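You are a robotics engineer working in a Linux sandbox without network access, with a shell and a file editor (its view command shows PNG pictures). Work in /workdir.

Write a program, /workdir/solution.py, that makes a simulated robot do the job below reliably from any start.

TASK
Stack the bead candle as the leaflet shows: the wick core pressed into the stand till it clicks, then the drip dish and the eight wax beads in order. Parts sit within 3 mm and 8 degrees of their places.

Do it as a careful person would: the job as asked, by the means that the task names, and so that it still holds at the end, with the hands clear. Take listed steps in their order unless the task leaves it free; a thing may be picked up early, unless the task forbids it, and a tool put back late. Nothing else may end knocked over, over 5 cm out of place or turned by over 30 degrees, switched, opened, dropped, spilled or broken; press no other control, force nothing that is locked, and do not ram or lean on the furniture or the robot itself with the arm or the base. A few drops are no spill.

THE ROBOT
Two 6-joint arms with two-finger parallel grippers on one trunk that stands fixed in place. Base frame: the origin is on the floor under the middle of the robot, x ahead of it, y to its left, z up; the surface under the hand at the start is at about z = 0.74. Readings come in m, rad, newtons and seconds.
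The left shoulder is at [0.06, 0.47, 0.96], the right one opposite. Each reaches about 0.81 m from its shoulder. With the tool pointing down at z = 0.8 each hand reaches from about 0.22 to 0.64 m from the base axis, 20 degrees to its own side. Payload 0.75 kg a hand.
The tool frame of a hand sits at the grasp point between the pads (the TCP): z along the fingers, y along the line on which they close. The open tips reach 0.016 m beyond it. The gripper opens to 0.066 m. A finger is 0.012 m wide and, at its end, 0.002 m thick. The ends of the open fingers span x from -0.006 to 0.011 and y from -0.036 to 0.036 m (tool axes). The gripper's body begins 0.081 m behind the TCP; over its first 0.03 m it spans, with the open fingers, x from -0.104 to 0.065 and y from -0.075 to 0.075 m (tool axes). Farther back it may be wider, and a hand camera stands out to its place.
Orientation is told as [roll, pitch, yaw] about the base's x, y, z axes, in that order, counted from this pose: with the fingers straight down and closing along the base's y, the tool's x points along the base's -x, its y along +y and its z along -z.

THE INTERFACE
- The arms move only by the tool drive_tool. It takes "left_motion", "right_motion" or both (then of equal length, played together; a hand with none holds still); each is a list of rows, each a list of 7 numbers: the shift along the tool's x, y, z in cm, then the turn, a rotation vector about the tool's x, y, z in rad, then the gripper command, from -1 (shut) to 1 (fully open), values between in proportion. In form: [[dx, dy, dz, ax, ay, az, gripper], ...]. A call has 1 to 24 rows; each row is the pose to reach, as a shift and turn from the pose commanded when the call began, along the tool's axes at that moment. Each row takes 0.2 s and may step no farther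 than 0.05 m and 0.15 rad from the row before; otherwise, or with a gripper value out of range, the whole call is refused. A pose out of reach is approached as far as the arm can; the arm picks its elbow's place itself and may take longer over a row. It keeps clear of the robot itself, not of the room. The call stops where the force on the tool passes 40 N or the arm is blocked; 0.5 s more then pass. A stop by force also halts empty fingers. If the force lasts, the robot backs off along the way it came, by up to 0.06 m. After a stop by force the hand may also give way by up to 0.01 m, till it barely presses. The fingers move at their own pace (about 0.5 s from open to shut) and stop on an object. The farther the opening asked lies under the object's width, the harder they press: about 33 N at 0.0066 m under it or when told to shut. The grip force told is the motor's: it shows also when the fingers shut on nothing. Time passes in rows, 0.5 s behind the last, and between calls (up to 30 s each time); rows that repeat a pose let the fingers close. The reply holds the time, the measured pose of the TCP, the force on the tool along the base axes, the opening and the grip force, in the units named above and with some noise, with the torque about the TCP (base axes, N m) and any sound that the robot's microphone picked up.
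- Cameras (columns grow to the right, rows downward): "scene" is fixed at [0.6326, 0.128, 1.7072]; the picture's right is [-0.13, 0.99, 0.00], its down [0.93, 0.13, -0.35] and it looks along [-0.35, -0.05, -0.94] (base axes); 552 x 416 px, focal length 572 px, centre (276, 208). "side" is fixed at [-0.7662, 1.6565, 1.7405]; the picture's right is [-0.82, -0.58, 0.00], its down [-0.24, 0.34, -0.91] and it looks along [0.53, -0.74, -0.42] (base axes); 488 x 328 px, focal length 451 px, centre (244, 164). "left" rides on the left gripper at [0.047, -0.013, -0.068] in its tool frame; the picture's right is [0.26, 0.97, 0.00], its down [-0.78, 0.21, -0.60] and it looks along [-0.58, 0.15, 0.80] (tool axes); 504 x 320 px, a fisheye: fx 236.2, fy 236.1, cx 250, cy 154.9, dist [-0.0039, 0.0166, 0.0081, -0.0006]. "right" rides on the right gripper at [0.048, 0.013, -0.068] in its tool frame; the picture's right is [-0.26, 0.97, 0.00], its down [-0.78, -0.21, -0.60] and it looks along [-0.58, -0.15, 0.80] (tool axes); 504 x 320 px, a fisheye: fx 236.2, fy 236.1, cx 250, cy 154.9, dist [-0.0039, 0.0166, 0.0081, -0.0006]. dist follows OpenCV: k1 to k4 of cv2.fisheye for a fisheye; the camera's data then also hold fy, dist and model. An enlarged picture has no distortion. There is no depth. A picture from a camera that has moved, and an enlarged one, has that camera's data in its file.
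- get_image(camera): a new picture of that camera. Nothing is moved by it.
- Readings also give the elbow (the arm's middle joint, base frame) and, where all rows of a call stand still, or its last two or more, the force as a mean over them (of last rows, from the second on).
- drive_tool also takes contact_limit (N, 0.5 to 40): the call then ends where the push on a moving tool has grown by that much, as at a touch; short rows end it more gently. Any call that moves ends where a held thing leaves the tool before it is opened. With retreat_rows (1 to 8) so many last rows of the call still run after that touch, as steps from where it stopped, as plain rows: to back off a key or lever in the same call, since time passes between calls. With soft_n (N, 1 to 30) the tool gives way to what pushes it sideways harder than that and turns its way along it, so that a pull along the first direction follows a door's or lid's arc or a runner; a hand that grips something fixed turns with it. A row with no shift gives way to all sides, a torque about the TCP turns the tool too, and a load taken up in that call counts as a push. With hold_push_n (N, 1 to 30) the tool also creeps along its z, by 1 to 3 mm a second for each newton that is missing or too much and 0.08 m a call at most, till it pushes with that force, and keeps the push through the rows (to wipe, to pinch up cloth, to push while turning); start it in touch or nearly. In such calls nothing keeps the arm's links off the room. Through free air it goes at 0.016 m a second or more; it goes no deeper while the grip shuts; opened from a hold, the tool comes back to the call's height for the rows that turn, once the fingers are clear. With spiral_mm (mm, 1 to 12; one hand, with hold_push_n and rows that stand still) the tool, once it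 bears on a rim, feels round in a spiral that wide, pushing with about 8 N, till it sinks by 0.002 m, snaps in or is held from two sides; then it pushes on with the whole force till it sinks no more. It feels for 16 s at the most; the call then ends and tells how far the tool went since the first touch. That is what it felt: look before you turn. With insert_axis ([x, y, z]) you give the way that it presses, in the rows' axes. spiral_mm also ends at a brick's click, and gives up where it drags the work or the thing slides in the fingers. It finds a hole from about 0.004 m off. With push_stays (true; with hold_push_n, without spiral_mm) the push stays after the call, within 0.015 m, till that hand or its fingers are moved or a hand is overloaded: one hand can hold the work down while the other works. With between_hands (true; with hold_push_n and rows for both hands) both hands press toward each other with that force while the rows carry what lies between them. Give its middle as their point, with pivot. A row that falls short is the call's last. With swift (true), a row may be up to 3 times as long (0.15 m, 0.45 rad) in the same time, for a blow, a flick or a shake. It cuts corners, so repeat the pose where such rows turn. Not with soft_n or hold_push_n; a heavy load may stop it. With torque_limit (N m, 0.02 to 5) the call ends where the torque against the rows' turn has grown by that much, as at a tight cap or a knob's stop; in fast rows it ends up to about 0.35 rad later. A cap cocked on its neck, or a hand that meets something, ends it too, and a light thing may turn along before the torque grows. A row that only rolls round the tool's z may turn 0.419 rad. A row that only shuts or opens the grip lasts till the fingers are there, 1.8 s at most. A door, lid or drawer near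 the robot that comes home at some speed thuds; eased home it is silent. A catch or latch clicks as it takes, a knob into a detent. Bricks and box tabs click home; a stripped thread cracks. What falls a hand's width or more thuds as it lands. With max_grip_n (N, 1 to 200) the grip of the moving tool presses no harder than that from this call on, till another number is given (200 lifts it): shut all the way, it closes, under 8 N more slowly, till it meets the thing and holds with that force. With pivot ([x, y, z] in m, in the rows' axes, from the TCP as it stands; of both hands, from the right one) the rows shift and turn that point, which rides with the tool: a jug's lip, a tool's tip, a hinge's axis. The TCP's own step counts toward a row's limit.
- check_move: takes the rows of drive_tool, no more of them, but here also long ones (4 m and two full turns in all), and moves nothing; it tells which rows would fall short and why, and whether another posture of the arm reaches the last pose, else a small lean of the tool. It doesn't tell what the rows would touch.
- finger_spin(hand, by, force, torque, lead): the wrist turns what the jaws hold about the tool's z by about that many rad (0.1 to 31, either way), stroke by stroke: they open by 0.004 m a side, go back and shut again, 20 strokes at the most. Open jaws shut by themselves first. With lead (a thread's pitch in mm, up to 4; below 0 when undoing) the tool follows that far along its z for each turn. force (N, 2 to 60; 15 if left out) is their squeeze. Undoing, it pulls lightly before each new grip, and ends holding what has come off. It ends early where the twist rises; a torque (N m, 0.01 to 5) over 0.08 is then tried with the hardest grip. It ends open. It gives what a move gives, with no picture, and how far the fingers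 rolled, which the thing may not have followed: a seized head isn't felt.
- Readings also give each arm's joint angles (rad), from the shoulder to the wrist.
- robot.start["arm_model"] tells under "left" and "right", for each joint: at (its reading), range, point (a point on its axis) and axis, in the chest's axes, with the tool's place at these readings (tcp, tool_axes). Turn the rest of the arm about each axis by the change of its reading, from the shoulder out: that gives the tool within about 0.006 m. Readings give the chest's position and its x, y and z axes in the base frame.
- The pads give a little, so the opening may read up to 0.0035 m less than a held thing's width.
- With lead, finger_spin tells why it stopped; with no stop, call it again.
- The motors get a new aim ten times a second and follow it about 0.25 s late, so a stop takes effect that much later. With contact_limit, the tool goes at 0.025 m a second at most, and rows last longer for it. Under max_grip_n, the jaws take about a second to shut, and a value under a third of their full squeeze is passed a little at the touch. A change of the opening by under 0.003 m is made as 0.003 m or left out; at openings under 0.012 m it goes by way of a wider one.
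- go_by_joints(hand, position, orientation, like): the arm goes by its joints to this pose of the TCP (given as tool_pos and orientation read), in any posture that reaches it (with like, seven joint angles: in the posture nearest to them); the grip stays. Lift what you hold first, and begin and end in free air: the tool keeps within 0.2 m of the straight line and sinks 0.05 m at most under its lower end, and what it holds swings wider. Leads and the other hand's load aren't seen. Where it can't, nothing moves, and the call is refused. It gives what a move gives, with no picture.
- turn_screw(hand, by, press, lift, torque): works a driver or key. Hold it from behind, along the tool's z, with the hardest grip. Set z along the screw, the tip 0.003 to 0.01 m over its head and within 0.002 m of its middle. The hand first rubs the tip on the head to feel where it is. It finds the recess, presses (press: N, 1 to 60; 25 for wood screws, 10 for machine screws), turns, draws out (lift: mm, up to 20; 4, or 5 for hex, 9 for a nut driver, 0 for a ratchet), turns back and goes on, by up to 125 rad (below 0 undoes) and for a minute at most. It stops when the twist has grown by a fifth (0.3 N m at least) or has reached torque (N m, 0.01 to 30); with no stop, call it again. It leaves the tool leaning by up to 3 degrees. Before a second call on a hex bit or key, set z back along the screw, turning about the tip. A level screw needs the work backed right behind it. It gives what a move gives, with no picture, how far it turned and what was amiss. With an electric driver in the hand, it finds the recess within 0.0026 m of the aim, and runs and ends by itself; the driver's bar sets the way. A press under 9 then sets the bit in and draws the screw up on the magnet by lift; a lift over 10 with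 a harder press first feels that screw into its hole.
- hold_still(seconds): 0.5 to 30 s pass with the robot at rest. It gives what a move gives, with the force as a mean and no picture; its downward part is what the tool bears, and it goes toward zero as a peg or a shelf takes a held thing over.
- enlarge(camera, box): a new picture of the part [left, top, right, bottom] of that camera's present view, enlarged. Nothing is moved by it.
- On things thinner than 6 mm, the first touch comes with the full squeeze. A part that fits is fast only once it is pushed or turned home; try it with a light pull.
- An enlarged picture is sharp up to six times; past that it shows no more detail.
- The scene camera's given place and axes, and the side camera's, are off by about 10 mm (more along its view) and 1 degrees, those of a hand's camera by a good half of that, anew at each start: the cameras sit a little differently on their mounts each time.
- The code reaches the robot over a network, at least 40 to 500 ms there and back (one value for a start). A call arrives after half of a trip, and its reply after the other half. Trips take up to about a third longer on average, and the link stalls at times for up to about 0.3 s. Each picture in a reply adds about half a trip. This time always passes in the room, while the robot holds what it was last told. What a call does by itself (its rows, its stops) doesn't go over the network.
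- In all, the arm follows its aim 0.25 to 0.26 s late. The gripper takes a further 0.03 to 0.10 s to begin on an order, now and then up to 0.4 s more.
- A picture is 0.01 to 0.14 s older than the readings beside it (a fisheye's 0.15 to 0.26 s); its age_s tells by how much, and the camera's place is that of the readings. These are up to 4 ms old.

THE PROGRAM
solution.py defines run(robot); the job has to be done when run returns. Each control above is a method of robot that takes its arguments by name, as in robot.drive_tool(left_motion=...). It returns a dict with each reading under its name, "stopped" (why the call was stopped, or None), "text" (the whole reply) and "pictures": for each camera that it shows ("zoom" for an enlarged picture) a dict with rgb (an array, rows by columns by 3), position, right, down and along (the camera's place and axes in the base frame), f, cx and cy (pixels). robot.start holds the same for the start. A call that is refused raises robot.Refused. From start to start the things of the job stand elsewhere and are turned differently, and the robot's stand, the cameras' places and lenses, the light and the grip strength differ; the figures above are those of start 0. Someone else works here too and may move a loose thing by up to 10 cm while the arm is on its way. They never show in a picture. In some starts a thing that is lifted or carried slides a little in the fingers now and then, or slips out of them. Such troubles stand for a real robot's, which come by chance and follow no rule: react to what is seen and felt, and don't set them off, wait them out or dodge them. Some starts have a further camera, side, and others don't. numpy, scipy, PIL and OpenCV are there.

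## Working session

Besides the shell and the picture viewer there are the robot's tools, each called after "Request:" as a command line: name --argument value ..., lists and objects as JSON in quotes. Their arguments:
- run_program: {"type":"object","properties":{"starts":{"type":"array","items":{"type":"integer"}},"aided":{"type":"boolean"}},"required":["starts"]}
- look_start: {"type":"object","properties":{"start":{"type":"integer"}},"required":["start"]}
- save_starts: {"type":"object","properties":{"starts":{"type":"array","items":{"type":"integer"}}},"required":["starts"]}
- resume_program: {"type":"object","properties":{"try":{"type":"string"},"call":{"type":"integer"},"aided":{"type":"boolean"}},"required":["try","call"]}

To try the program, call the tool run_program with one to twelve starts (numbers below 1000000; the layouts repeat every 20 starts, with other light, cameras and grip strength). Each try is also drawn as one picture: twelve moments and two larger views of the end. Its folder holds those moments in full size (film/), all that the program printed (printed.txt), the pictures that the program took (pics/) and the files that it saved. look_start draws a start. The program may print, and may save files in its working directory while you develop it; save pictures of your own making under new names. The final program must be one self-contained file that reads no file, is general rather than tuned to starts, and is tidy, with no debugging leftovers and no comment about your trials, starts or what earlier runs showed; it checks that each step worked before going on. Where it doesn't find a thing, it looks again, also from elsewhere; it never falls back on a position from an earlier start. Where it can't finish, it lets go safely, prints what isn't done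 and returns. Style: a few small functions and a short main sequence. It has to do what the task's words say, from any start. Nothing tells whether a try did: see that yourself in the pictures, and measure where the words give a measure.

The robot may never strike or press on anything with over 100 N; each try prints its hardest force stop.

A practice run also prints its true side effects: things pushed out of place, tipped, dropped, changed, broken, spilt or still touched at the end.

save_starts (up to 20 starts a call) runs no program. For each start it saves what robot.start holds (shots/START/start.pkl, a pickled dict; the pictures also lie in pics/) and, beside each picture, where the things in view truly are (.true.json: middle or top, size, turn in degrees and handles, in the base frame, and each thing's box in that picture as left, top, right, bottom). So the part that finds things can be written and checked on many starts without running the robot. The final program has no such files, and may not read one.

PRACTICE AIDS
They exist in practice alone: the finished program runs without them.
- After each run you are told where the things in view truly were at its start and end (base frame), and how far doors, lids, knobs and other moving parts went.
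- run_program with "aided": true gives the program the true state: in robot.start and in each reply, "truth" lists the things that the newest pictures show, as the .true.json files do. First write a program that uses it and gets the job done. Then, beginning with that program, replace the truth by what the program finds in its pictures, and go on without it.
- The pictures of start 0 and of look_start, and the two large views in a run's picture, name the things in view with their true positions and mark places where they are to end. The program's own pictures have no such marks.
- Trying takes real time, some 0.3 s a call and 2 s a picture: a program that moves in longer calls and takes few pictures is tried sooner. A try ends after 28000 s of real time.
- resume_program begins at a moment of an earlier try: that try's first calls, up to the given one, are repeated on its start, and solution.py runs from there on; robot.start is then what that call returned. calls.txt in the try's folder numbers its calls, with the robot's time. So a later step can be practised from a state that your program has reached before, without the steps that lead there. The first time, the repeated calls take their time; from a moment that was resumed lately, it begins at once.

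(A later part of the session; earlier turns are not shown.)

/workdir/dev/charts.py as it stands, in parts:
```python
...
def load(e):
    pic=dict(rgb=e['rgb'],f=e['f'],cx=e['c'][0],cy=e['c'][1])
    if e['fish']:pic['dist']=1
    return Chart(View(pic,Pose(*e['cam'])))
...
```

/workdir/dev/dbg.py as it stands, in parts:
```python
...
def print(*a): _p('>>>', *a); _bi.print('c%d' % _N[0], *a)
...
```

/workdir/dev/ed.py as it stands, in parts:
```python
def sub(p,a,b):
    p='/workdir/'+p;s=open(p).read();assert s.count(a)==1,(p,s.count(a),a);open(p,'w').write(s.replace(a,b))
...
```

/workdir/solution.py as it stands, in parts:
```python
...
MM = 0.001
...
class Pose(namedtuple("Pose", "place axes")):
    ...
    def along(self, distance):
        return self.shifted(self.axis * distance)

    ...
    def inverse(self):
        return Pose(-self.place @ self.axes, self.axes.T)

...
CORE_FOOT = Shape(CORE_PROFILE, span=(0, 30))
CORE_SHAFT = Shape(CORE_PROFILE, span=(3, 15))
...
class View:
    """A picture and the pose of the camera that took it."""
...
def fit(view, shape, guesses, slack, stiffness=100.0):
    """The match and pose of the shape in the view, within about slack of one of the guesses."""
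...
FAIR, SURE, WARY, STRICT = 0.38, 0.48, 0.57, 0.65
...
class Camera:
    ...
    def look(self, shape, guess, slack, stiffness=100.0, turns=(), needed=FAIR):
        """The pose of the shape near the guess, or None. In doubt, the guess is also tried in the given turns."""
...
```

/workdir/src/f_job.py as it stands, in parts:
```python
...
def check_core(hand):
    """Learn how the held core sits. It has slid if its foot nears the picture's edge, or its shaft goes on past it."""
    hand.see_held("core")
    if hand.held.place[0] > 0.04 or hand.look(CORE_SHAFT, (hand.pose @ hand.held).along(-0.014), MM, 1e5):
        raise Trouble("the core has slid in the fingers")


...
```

View /tmp/ends.png

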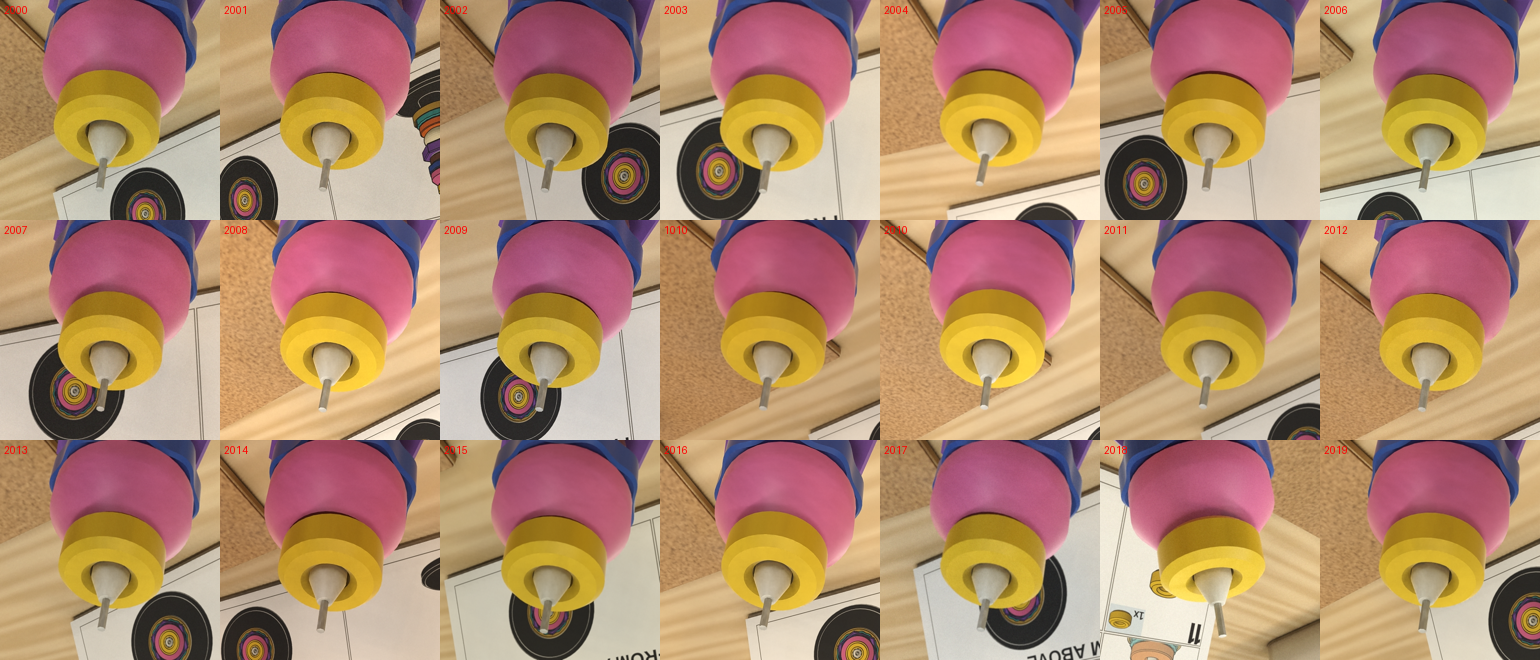

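View /tmp/tr.png

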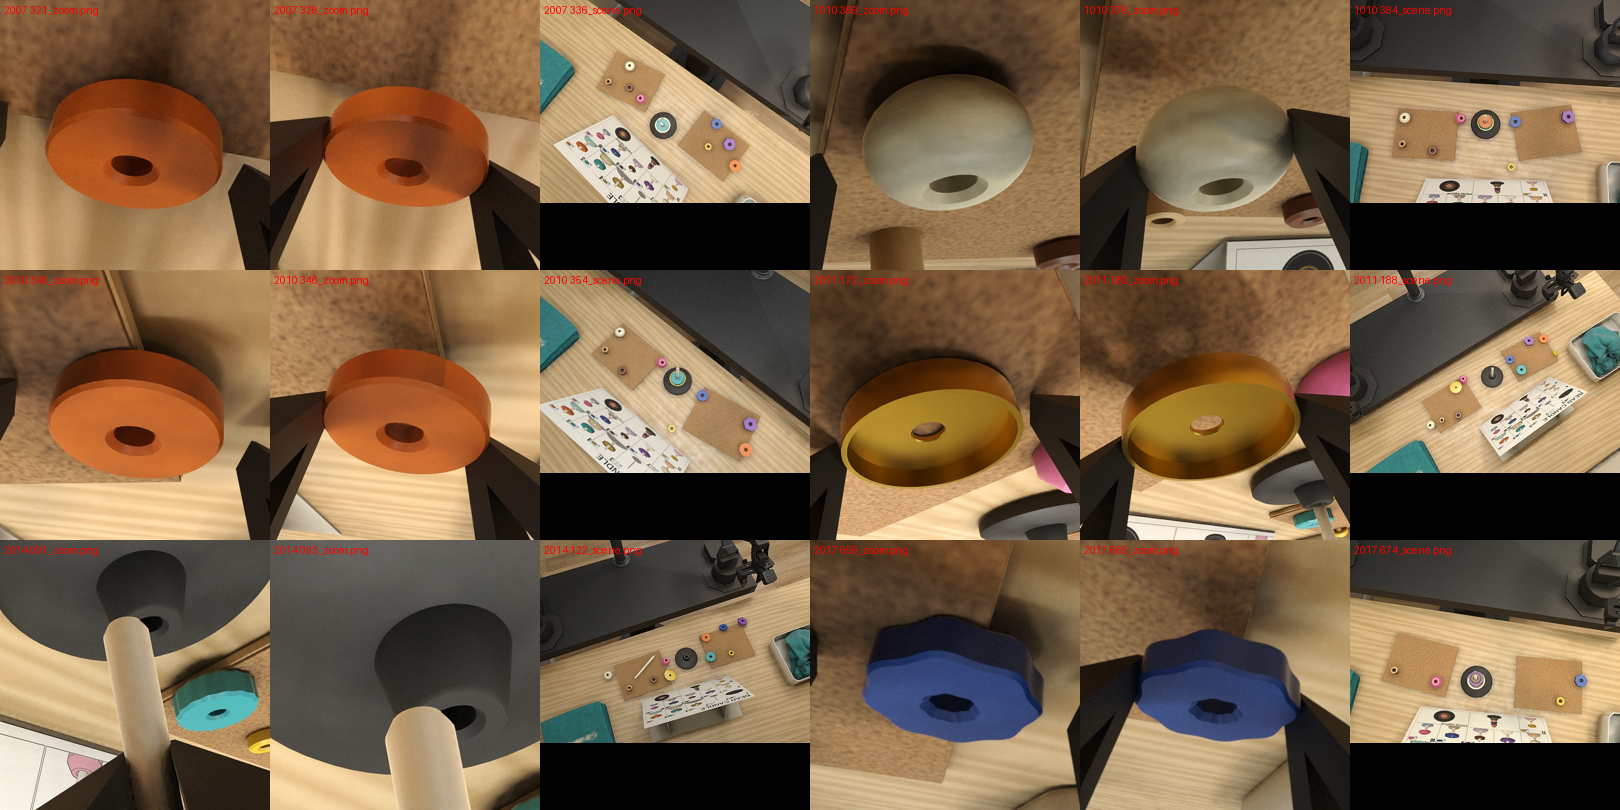

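```bash
cd /workdir && cat > dev/t19.py <<'E'
import sys,glob,pickle,json,os
sys.path.insert(0,'/workdir')
from solution import *
from PIL import Image
L=pickle.load(open('runs/026_start130/log.pkl','rb'))
e=[e for e in L if e['name']=='CORE_FOOT'][0]
g=Pose(*e['cam']).inverse()@Pose(*e['pose'])
def V(n):
    d=json.load(open(f'runs/032_start2014/pics/{n}_zoom.json')); d['rgb']=np.array(Image.open(f'runs/032_start2014/pics/{n}_zoom.png').convert('RGB'))
    return View(d,Pose(np.zeros(3),np.eye(3)))
for st in (1e3,1e4,1e5):
    m,p=fit(V('091'),CORE_FOOT,[g],0.02,st); print(round(m,2),[round(fit(V('093'),CORE_SHAFT,[p.along(-d*MM)],MM,1e5)[0],2) for d in (12,14,16,18,20)])
E
python3 dev/t19.py; grep -h "CORE_SHAFT" runs/029_*/trace.txt runs/030_*/trace.txt | awk '{print $5}' | sort -n | tr '\n' ' '
```

```text
0.51 [np.float64(0.47), np.float64(0.38), np.float64(0.18), np.float64(0.17), np.float64(0.19)]
0.54 [np.float64(0.41), np.float64(0.27), np.float64(0.2), np.float64(0.21), np.float64(0.11)]
0.56 [np.float64(0.41), np.float64(0.14), np.float64(0.16), np.float64(0.17), np.float64(0.18)]
0.05 0.07 0.07 0.10 0.14 0.14 0.15 0.17 0.18 0.19 0.20 0.20 0.21 0.21 0.22 0.22 0.22 0.23 0.23 0.23 0.24 0.24 0.24 0.24 0.25 0.25 0.25 0.25 0.26 0.27 0.27 0.27 0.28 0.28 0.28 0.28 0.28 0.28 0.29 0.29 0.30 0.31 0.31 0.32 0.33 0.34 0.34 0.35 0.35 0.35 0.59 0.62 0.62 0.64 0.66 0.66 0.67 0.67 0.68 0.71 0.82 0.83 0.84 0.84 0.85 0.85 0.86 0.86 0.86 0.87 0.87 0.89 
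```

```bash
cd /workdir && python3 - <<'E'
import sys; sys.path.insert(0,'dev')
from ed import *
sub('src/f_job.py','''    if hand.held.place[0] > 0.04 or hand.look(CORE_SHAFT, (hand.pose @ hand.held).along(-0.014), MM, 1e5):
''','''    past = (hand.pose @ hand.held).along(-0.014)
    if hand.held.place[0] > 0.04 or hand.look(CORE_SHAFT, past, MM, 1e5, needed=SURE):
''')
E
sh build.sh final && rm -rf src_v6 && cp -r src src_v6 && diff runs/032_start2019/solution.py solution.py
```

```text
 1128  6684 54995 solution.py
983c983,984
<     if hand.held.place[0] > 0.04 or hand.look(CORE_SHAFT, (hand.pose @ hand.held).along(-0.014), MM, 1e5):
---
>     past = (hand.pose @ hand.held).along(-0.014)
>     if hand.held.place[0] > 0.04 or hand.look(CORE_SHAFT, past, MM, 1e5, needed=SURE):
```

Request:
run_program --starts '[3010,3011,3012,3013,3014,3015,3016,3017,3018,3019]'

```text
start 3010: the program ran to its end; ended at 792 s after 686 calls; force stops 0; side effects: none; picture: runs/033_start3010/film.png
truly, at the start (base frame, m): iron candle stand middle [0.346, 0.033, 0.757], turned -87.0 degrees; drip dish middle [0.355, -0.14, 0.754], turned 90.0 degrees; fluted wax bead middle [0.43, 0.208, 0.757], turned 13.0 degrees; flat wax bead middle [0.378, 0.372, 0.754], turned 26.0 degrees; round wax bead middle [0.347, -0.274, 0.76], turned 69.0 degrees; six-sided wax bead middle [0.299, 0.335, 0.756], turned 81.0 degrees; drum wax bead middle [0.456, -0.151, 0.756], turned 63.0 degrees; flower wax bead middle [0.33, 0.141, 0.754], turned -6.0 degrees; cone wax bead middle [0.332, -0.06, 0.755], turned -3.0 degrees; small wax bead middle [0.494, 0.135, 0.746], turned 5.0 degrees; wick core middle [0.44, -0.26, 0.825], turned 90.0 degrees; core board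 middle [0.395, -0.185, 0.755], turned -90.0 degrees; bead board middle [0.359, 0.256, 0.744], turned -78.0 degrees; bead candle leaflet middle [0.639, 0.051, 0.873], turned -87.0 degrees
truly, at the end (base frame, m): iron candle stand middle [0.346, 0.033, 0.757], turned -87.0 degrees; drip dish middle [0.346, 0.033, 0.779], turned 106.0 degrees; fluted wax bead middle [0.346, 0.033, 0.785], turned -10.0 degrees; flat wax bead middle [0.346, 0.033, 0.798], turned -10.0 degrees; round wax bead middle [0.346, 0.033, 0.814], turned 97.0 degrees; six-sided wax bead middle [0.346, 0.033, 0.832], turned 93.0 degrees; drum wax bead middle [0.346, 0.033, 0.846], turned 86.0 degrees; flower wax bead middle [0.346, 0.033, 0.858], turned -13.0 degrees; cone wax bead middle [0.346, 0.033, 0.872], turned -26.0 degrees; small wax bead middle [0.346, 0.033, 0.887], turned -14.0 degrees; wick core middle [0.346, 0.033, 0.832], turned 125.0 degrees; bead board middle [0.359, 0.256, 0.744], turned -78.0 degrees; teal t-shirt middle [0.573, 0.584, 0.79], its own corners (two of the hem, then the upper outer ends) [[0.672, 0.541, 0.746], [0.64, 0.56, 0.745], [0.67, 0.624, 0.775], [0.67, 0.609, 0.748]], the middle of its top edge [0.514, 0.606, 0.822], 12% lying open; core board middle [0.395, -0.186, 0.755], turned -89.0 degrees; washing basket middle [0.57, 0.59, 0.782], turned -90.0 degrees

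start 3011: the program ran to its end; ended at 858 s after 698 calls; force stops 0; side effects: none; picture: runs/033_start3011/film.png
truly, at the start (base frame, m): iron candle stand middle [0.336, 0.102, 0.757], turned -87.0 degrees; drip dish middle [0.305, -0.09, 0.754], turned 90.0 degrees; fluted wax bead middle [0.388, 0.238, 0.757], turned 86.0 degrees; flat wax bead middle [0.315, 0.426, 0.754], turned -101.0 degrees; round wax bead middle [0.379, -0.267, 0.753], turned 16.0 degrees; six-sided wax bead middle [0.284, 0.357, 0.756], turned 94.0 degrees; drum wax bead middle [0.41, -0.135, 0.756], turned -171.0 degrees; flower wax bead middle [0.313, 0.221, 0.754], turned -49.0 degrees; cone wax bead middle [0.273, -0.024, 0.758], turned 169.0 degrees; small wax bead middle [0.41, 0.432, 0.753], turned 159.0 degrees; wick core middle [0.39, -0.21, 0.825], turned 90.0 degrees; core board middle [0.345, -0.135, 0.755], turned -90.0 degrees; bead candle leaflet middle [0.595, 0.129, 0.873], turned -88.0 degrees; bead board middle [0.349, 0.317, 0.744], turned -94.0 degrees
truly, at the end (base frame, m): iron candle stand middle [0.336, 0.102, 0.757], turned -87.0 degrees; drip dish middle [0.337, 0.102, 0.779], turned 97.0 degrees; fluted wax bead middle [0.337, 0.102, 0.785], turned 67.0 degrees; flat wax bead middle [0.337, 0.101, 0.798], turned -146.0 degrees; round wax bead middle [0.336, 0.101, 0.814], turned 37.0 degrees; six-sided wax bead middle [0.336, 0.101, 0.832], turned 156.0 degrees; drum wax bead middle [0.337, 0.102, 0.846], turned -147.0 degrees; flower wax bead middle [0.336, 0.101, 0.858], turned -71.0 degrees; cone wax bead middle [0.337, 0.102, 0.872], turned 141.0 degrees; small wax bead middle [0.336, 0.102, 0.887], turned 18.0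 degrees; wick core middle [0.336, 0.102, 0.832], turned 108.0 degrees; bead board middle [0.349, 0.316, 0.744], turned -94.0 degrees; teal t-shirt middle [0.523, 0.634, 0.79], its own corners (two of the hem, then the upper outer ends) [[0.623, 0.591, 0.746], [0.59, 0.609, 0.745], [0.62, 0.674, 0.775], [0.62, 0.659, 0.748]], the middle of its top edge [0.465, 0.656, 0.822], 12% lying open; folded teal t-shirt middle [0.579, -0.479, 0.769], turned -89.0 degrees; washing basket middle [0.52, 0.64, 0.782], turned -90.0 degrees; folded teal t-shirt middle [0.596, -0.474, 0.749], turned -91.0 degrees

start 3012: the program ran to its end; ended at 745 s after 727 calls; force stops 0; side effects: none; picture: runs/033_start3012/film.png
truly, at the start (base frame, m): iron candle stand middle [0.339, 0.006, 0.757], turned -16.0 degrees; drip dish middle [0.313, -0.166, 0.754], turned 107.0 degrees; fluted wax bead middle [0.405, 0.135, 0.757], turned 10.0 degrees; flat wax bead middle [0.426, 0.284, 0.754], turned 91.0 degrees; round wax bead middle [0.375, -0.294, 0.76], turned 114.0 degrees; six-sided wax bead middle [0.335, 0.275, 0.756], turned 68.0 degrees; drum wax bead middle [0.435, -0.245, 0.756], turned 90.0 degrees; flower wax bead middle [0.307, 0.155, 0.754], turned -130.0 degrees; cone wax bead middle [0.407, -0.108, 0.754], turned -120.0 degrees; small wax bead middle [0.43, 0.21, 0.755], turned 91.0 degrees; wick core middle [0.431, -0.315, 0.825], turned 90.0 degrees; bead board middle [0.382, 0.207, 0.744], turned -89.0 degrees; core board middle [0.387, -0.239, 0.755], turned -90.0 degrees; bead candle leaflet middle [0.635, 0.053, 0.873], turned -85.0 degrees; folded teal t-shirt middle [0.629, -0.579, 0.769], turned -89.0 degrees
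truly, at the end (base frame, m): iron candle stand middle [0.339, 0.005, 0.757], turned -16.0 degrees; drip dish middle [0.338, 0.005, 0.779], turned 115.0 degrees; fluted wax bead middle [0.338, 0.005, 0.785], turned -5.0 degrees; flat wax bead middle [0.339, 0.005, 0.798], turned 59.0 degrees; round wax bead middle [0.339, 0.005, 0.814], turned 142.0 degrees; six-sided wax bead middle [0.338, 0.005, 0.832], turned 90.0 degrees; drum wax bead middle [0.339, 0.006, 0.846], turned 116.0 degrees; flower wax bead middle [0.339, 0.006, 0.858], turned -138.0 degrees; cone wax bead middle [0.339, 0.006, 0.872], turned -132.0 degrees; small wax bead middle [0.339, 0.005, 0.887], turned 68.0 degrees; wick core middle [0.339, 0.005, 0.832], turned 124.0 degrees; core board middle [0.386, -0.24, 0.755], turned -90.0 degrees; teal t-shirt middle [0.573, 0.534, 0.79], its own corners (two of the hem, then the upper outer ends) [[0.673, 0.491, 0.746], [0.64, 0.509, 0.745], [0.67, 0.574, 0.775], [0.67, 0.559, 0.748]], the middle of its top edge [0.515, 0.556, 0.822], 12% lying open; bead board middle [0.382, 0.207, 0.744], turned -89.0 degrees; washing basket middle [0.57, 0.54, 0.782], turned -90.0 degrees

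start 3013: the program ran to its end; ended at 939 s after 726 calls; force stops 0; side effects: none; picture: runs/033_start3013/film.png
truly, at the start (base frame, m): iron candle stand middle [0.464, 0.066, 0.757], turned 84.0 degrees; drip dish middle [0.399, -0.148, 0.754], turned -145.0 degrees; fluted wax bead middle [0.481, 0.181, 0.755], turned 161.0 degrees; flat wax bead middle [0.511, 0.398, 0.754], turned 2.0 degrees; round wax bead middle [0.338, -0.279, 0.751], turned -70.0 degrees; six-sided wax bead middle [0.392, 0.33, 0.756], turned 100.0 degrees; drum wax bead middle [0.507, -0.095, 0.756], turned -35.0 degrees; flower wax bead middle [0.368, 0.247, 0.754], turned -73.0 degrees; cone wax bead middle [0.352, -0.017, 0.755], turned -18.0 degrees; small wax bead middle [0.412, 0.414, 0.755], turned 97.0 degrees; wick core middle [0.49, -0.21, 0.825], turned 90.0 degrees; core board middle [0.445, -0.135, 0.755], turned -90.0 degrees; folded teal t-shirt middle [0.679, -0.479, 0.769], turned -89.0 degrees; folded teal t-shirt middle [0.696, -0.474, 0.749], turned -91.0 degrees; bead board middle [0.445, 0.305, 0.744], turned -90.0 degrees
truly, at the end (base frame, m): iron candle stand middle [0.464, 0.066, 0.757], turned 84.0 degrees; drip dish middle [0.463, 0.066, 0.779], turned -134.0 degrees; fluted wax bead middle [0.463, 0.066, 0.785], turned -161.0 degrees; flat wax bead middle [0.463, 0.066, 0.798], turned -35.0 degrees; round wax bead middle [0.463, 0.066, 0.814], turned -88.0 degrees; six-sided wax bead middle [0.464, 0.066, 0.832], turned 43.0 degrees; drum wax bead middle [0.463, 0.067, 0.846], turned -20.0 degrees; flower wax bead middle [0.464, 0.067, 0.858], turned -87.0 degrees; cone wax bead middle [0.464, 0.067, 0.872],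 turned 3.0 degrees; small wax bead middle [0.463, 0.067, 0.887], turned 58.0 degrees; wick core middle [0.464, 0.066, 0.832], turned 113.0 degrees; bead board middle [0.445, 0.305, 0.744], turned -90.0 degrees

start 3014: the program ran to its end; ended at 1117 s after 795 calls; force stops 0; side effects: none; picture: runs/033_start3014/film.png
truly, at the start (base frame, m): iron candle stand middle [0.391, 0.139, 0.757], turned -95.0 degrees; drip dish middle [0.444, 0.038, 0.753], turned 3.0 degrees; fluted wax bead middle [0.428, 0.25, 0.757], turned -155.0 degrees; flat wax bead middle [0.325, 0.27, 0.754], turned -46.0 degrees; round wax bead middle [0.344, -0.239, 0.751], turned -10.0 degrees; six-sided wax bead middle [0.307, 0.478, 0.753], turned 1.0 degrees; drum wax bead middle [0.439, -0.042, 0.756], turned 153.0 degrees; flower wax bead middle [0.303, 0.373, 0.753], turned 70.0 degrees; cone wax bead middle [0.371, 0.042, 0.755], turned 65.0 degrees; small wax bead middle [0.444, 0.353, 0.755], turned 89.0 degrees; wick core middle [0.44, -0.16, 0.825], turned 90.0 degrees; core board middle [0.395, -0.085, 0.755], turned -90.0 degrees; bead board middle [0.396, 0.352, 0.744], turned -91.0 degrees; bead candle leaflet middle [0.62, 0.079, 0.873], turned -94.0 degrees
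truly, at the end (base frame, m): iron candle stand middle [0.391, 0.139, 0.757], turned -95.0 degrees; drip dish middle [0.391, 0.139, 0.779], turned -78.0 degrees; fluted wax bead middle [0.391, 0.139, 0.785], turned -170.0 degrees; flat wax bead middle [0.391, 0.139, 0.798], turned -54.0 degrees; round wax bead middle [0.391, 0.139, 0.814], turned -42.0 degrees; six-sided wax bead middle [0.391, 0.139, 0.832], turned -139.0 degrees; drum wax bead middle [0.391, 0.139, 0.846], turned 161.0 degrees; flower wax bead middle [0.391, 0.139, 0.858], turned 29.0 degrees; cone wax bead middle [0.391, 0.139, 0.872], turned 64.0 degrees; small wax bead middle [0.391, 0.139, 0.887], turned 59.0 degrees; wick core middle [0.391, 0.139, 0.832], turned 112.0 degrees; bead board middle [0.398, 0.354, 0.744], turned -91.0 degrees; teal t-shirt middle [0.573, 0.684, 0.79], its own corners (two of the hem, then the upper outer ends) [[0.673, 0.641, 0.746], [0.64, 0.659, 0.745], [0.67, 0.724, 0.775], [0.67, 0.709, 0.748]], the middle of its top edge [0.515, 0.706, 0.822], 12% lying open
Trouble: stopped in row 6 (right hand): the held thing left the tool; the commanded pose is now the measured one

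start 3015: the program ran to its end; ended at 906 s after 723 calls; force stops 0; side effects: none; picture: runs/033_start3015/film.png
truly, at the start (base frame, m): iron candle stand middle [0.488, 0.094, 0.757], turned -114.0 degrees; drip dish middle [0.351, -0.033, 0.754], turned -88.0 degrees; fluted wax bead middle [0.458, 0.405, 0.757], turned 109.0 degrees; flat wax bead middle [0.542, 0.414, 0.752], turned 102.0 degrees; round wax bead middle [0.394, -0.29, 0.751], turned -42.0 degrees; six-sided wax bead middle [0.361, 0.335, 0.756], turned -26.0 degrees; drum wax bead middle [0.443, -0.148, 0.756], turned -164.0 degrees; flower wax bead middle [0.369, 0.186, 0.753], turned -131.0 degrees; cone wax bead middle [0.487, -0.07, 0.758], turned 77.0 degrees; small wax bead middle [0.477, 0.326, 0.755], turned -115.0 degrees; wick core middle [0.477, -0.202, 0.825], turned 88.0 degrees; core board middle [0.434, -0.125, 0.755], turned -92.0 degrees; bead board middle [0.445, 0.305, 0.744], turned -90.0 degrees; bead candle leaflet middle [0.692, 0.124, 0.873], turned -87.0 degrees
truly, at the end (base frame, m): iron candle stand middle [0.488, 0.094, 0.757], turned -114.0 degrees; drip dish middle [0.488, 0.094, 0.779], turned -69.0 degrees; fluted wax bead middle [0.488, 0.094, 0.785], turned 69.0 degrees; flat wax bead middle [0.487, 0.094, 0.798], turned 66.0 degrees; round wax bead middle [0.487, 0.094, 0.814], turned -21.0 degrees; six-sided wax bead middle [0.487, 0.094, 0.832], turned -9.0 degrees; drum wax bead middle [0.487, 0.094, 0.846], turned -146.0 degrees; flower wax bead middle [0.488, 0.094, 0.858], turned -81.0 degrees; cone wax bead middle [0.487, 0.094, 0.872], turned 87.0 degrees; small wax bead middle [0.488, 0.094, 0.887], turned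 -138.0 degrees; wick core middle [0.488, 0.094, 0.832], turned 96.0 degrees; bead board middle [0.444, 0.306, 0.744], turned -90.0 degrees

start 3016: the program ran to its end; ended at 768 s after 711 calls; force stops 0; side effects: none; picture: runs/033_start3016/film.png
truly, at the start (base frame, m): iron candle stand middle [0.433, 0.089, 0.757], turned -88.0 degrees; drip dish middle [0.416, -0.027, 0.754], turned 27.0 degrees; fluted wax bead middle [0.515, 0.195, 0.757], turned 26.0 degrees; flat wax bead middle [0.5, 0.426, 0.752], turned 128.0 degrees; round wax bead middle [0.416, -0.287, 0.751], turned 22.0 degrees; six-sided wax bead middle [0.417, 0.389, 0.756], turned 88.0 degrees; drum wax bead middle [0.35, -0.12, 0.754], turned 100.0 degrees; flower wax bead middle [0.405, 0.196, 0.754], turned -66.0 degrees; cone wax bead middle [0.496, -0.028, 0.758], turned -109.0 degrees; small wax bead middle [0.505, 0.305, 0.755], turned 91.0 degrees; wick core middle [0.49, -0.21, 0.825], turned 90.0 degrees; core board middle [0.445, -0.135, 0.755], turned -90.0 degrees; bead board middle [0.457, 0.302, 0.744], turned -89.0 degrees; bead candle leaflet middle [0.687, 0.147, 0.873], turned -91.0 degrees
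truly, at the end (base frame, m): iron candle stand middle [0.433, 0.089, 0.757], turned -88.0 degrees; drip dish middle [0.433, 0.089, 0.779], turned 11.0 degrees; fluted wax bead middle [0.433, 0.088, 0.785], turned 11.0 degrees; flat wax bead middle [0.433, 0.089, 0.798], turned -9.0 degrees; round wax bead middle [0.433, 0.088, 0.814], turned 53.0 degrees; six-sided wax bead middle [0.433, 0.089, 0.832], turned 47.0 degrees; drum wax bead middle [0.433, 0.089, 0.846], turned 72.0 degrees; flower wax bead middle [0.433, 0.088, 0.858], turned -70.0 degrees; cone wax bead middle [0.433, 0.089, 0.872], turned -103.0 degrees; small wax bead middle [0.433, 0.089, 0.887], turned 66.0 degrees; wick core middle [0.433, 0.089, 0.832], turned 117.0 degrees; bead board middle [0.457, 0.302, 0.744], turned -89.0 degrees
Trouble: the right hand lost sight of the drum

start 3017: the program ran to its end; ended at 950 s after 805 calls; force stops 0; side effects: none; picture: runs/033_start3017/film.png
truly, at the start (base frame, m): iron candle stand middle [0.422, 0.115, 0.757], turned 98.0 degrees; drip dish middle [0.307, -0.1, 0.754], turned 8.0 degrees; fluted wax bead middle [0.441, 0.241, 0.754], turned -172.0 degrees; flat wax bead middle [0.323, 0.254, 0.754], turned -112.0 degrees; round wax bead middle [0.38, -0.116, 0.76], turned -180.0 degrees; six-sided wax bead middle [0.294, 0.423, 0.755], turned -164.0 degrees; drum wax bead middle [0.44, -0.097, 0.756], turned 85.0 degrees; flower wax bead middle [0.368, 0.471, 0.754], turned 105.0 degrees; cone wax bead middle [0.446, -0.02, 0.758], turned 85.0 degrees; small wax bead middle [0.443, 0.406, 0.755], turned -38.0 degrees; wick core middle [0.431, -0.167, 0.825], turned 85.0 degrees; bead candle leaflet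 middle [0.617, 0.157, 0.873], turned -86.0 degrees; bead board middle [0.391, 0.363, 0.744], turned -86.0 degrees; core board middle [0.392, -0.088, 0.755], turned -95.0 degrees
truly, at the end (base frame, m): iron candle stand middle [0.422, 0.116, 0.757], turned 98.0 degrees; drip dish middle [0.423, 0.116, 0.779], turned 31.0 degrees; fluted wax bead middle [0.422, 0.115, 0.785], turned -138.0 degrees; flat wax bead middle [0.422, 0.116, 0.798], turned -117.0 degrees; round wax bead middle [0.422, 0.115, 0.814], turned -167.0 degrees; six-sided wax bead middle [0.423, 0.115, 0.832], turned 162.0 degrees; drum wax bead middle [0.422, 0.115, 0.846], turned 102.0 degrees; flower wax bead middle [0.422, 0.116, 0.858], turned 52.0 degrees; cone wax bead middle [0.422, 0.116, 0.872], turned 97.0 degrees; small wax bead middle [0.422, 0.116, 0.887], turned -66.0 degrees; wick core middle [0.422, 0.116, 0.832], turned 102.0 degrees; bead board middle [0.391, 0.363, 0.744], turned -86.0 degrees; teal t-shirt middle [0.573, 0.684, 0.79], its own corners (two of the hem, then the upper outer ends) [[0.673, 0.641, 0.746], [0.64, 0.659, 0.745], [0.67, 0.724, 0.775], [0.67, 0.709, 0.748]], the middle of its top edge [0.515, 0.706, 0.822], 12% lying open
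Trouble: the left hand lost sight of the small

start 3018: the program ran to its end; ended at 1191 s after 866 calls; force stops 0; side effects: none; picture: runs/033_start3018/film.png
truly, at the start (base frame, m): iron candle stand middle [0.445, 0.085, 0.757], turned -90.0 degrees; drip dish middle [0.495, -0.145, 0.754], turned -77.0 degrees; fluted wax bead middle [0.505, 0.22, 0.757], turned -166.0 degrees; flat wax bead middle [0.359, 0.19, 0.753], turned -120.0 degrees; round wax bead middle [0.351, -0.173, 0.756], turned -3.0 degrees; six-sided wax bead middle [0.403, 0.35, 0.756], turned 90.0 degrees; drum wax bead middle [0.403, -0.009, 0.754], turned 169.0 degrees; flower wax bead middle [0.501, 0.317, 0.754], turned 167.0 degrees; cone wax bead middle [0.498, -0.033, 0.758], turned -4.0 degrees; small wax bead middle [0.424, 0.185, 0.753], turned -178.0 degrees; wick core middle [0.496, -0.203, 0.825], turned 90.0 degrees; core board middle [0.45, -0.128, 0.755], turned -90.0 degrees; bead board middle [0.445, 0.305, 0.744], turned -90.0 degrees; bead candle leaflet middle [0.67, 0.05, 0.873], turned -86.0 degrees
truly, at the end (base frame, m): iron candle stand middle [0.445, 0.085, 0.757], turned -90.0 degrees; drip dish middle [0.444, 0.085, 0.779], turned -108.0 degrees; fluted wax bead middle [0.444, 0.085, 0.785], turned 178.0 degrees; flat wax bead middle [0.444, 0.084, 0.798], turned -48.0 degrees; round wax bead middle [0.444, 0.084, 0.814], turned -127.0 degrees; six-sided wax bead middle [0.444, 0.085, 0.832], turned 104.0 degrees; drum wax bead middle [0.444, 0.084, 0.846], turned 160.0 degrees; flower wax bead middle [0.444, 0.085, 0.858], turned 141.0 degrees; cone wax bead middle [0.444, 0.084, 0.872], turned 9.0 degrees; small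 wax bead middle [0.445, 0.085, 0.887], turned -151.0 degrees; wick core middle [0.445, 0.085, 0.832], turned 115.0 degrees; bead board middle [0.446, 0.305, 0.744], turned -90.0 degrees
Trouble: stopped in row 4 (right hand): the held thing left the tool; the commanded pose is now the measured one
Trouble: stopped in row 5 (right hand): the held thing left the tool; the commanded pose is now the measured one

start 3019: the program ran to its end; ended at 769 s after 712 calls; force stops 0; side effects: none; picture: runs/033_start3019/film.png
truly, at the start (base frame, m): iron candle stand middle [0.429, 0.027, 0.757], turned -101.0 degrees; drip dish middle [0.373, -0.155, 0.754], turned -154.0 degrees; fluted wax bead middle [0.491, 0.205, 0.757], turned -56.0 degrees; flat wax bead middle [0.497, 0.364, 0.754], turned -77.0 degrees; round wax bead middle [0.389, -0.269, 0.76], turned 175.0 degrees; six-sided wax bead middle [0.36, 0.282, 0.756], turned 94.0 degrees; drum wax bead middle [0.514, -0.168, 0.756], turned -88.0 degrees; flower wax bead middle [0.402, 0.141, 0.753], turned 26.0 degrees; cone wax bead middle [0.378, -0.079, 0.758], turned -98.0 degrees; small wax bead middle [0.362, 0.217, 0.755], turned 120.0 degrees; wick core middle [0.49, -0.26, 0.825], turned 90.0 degrees; bead board middle [0.443, 0.263, 0.744], turned -87.0 degrees; core board middle [0.445, -0.185, 0.755], turned -90.0 degrees; bead candle leaflet middle [0.667, 0.075, 0.873], turned -89.0 degrees
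truly, at the end (base frame, m): iron candle stand middle [0.428, 0.027, 0.757], turned -101.0 degrees; drip dish middle [0.428, 0.027, 0.779], turned -145.0 degrees; fluted wax bead middle [0.428, 0.027, 0.785], turned -77.0 degrees; flat wax bead middle [0.429, 0.027, 0.798], turned -119.0 degrees; round wax bead middle [0.428, 0.027, 0.814], turned -166.0 degrees; six-sided wax bead middle [0.428, 0.027, 0.832], turned 31.0 degrees; drum wax bead middle [0.428, 0.027, 0.846], turned -68.0 degrees; flower wax bead middle [0.428, 0.027, 0.858], turned 58.0 degrees; cone wax bead middle [0.429, 0.027, 0.872], turned -94.0 degrees; small wax bead middle [0.428, 0.027, 0.887], turned 106.0 degrees; wick core middle [0.428, 0.027, 0.832], turned 123.0 degrees; bead board middle [0.443, 0.263, 0.744], turned -87.0 degrees; core board middle [0.444, -0.186, 0.755], turned -90.0 degrees
Trouble: the left hand lost sight of the six-sided
```

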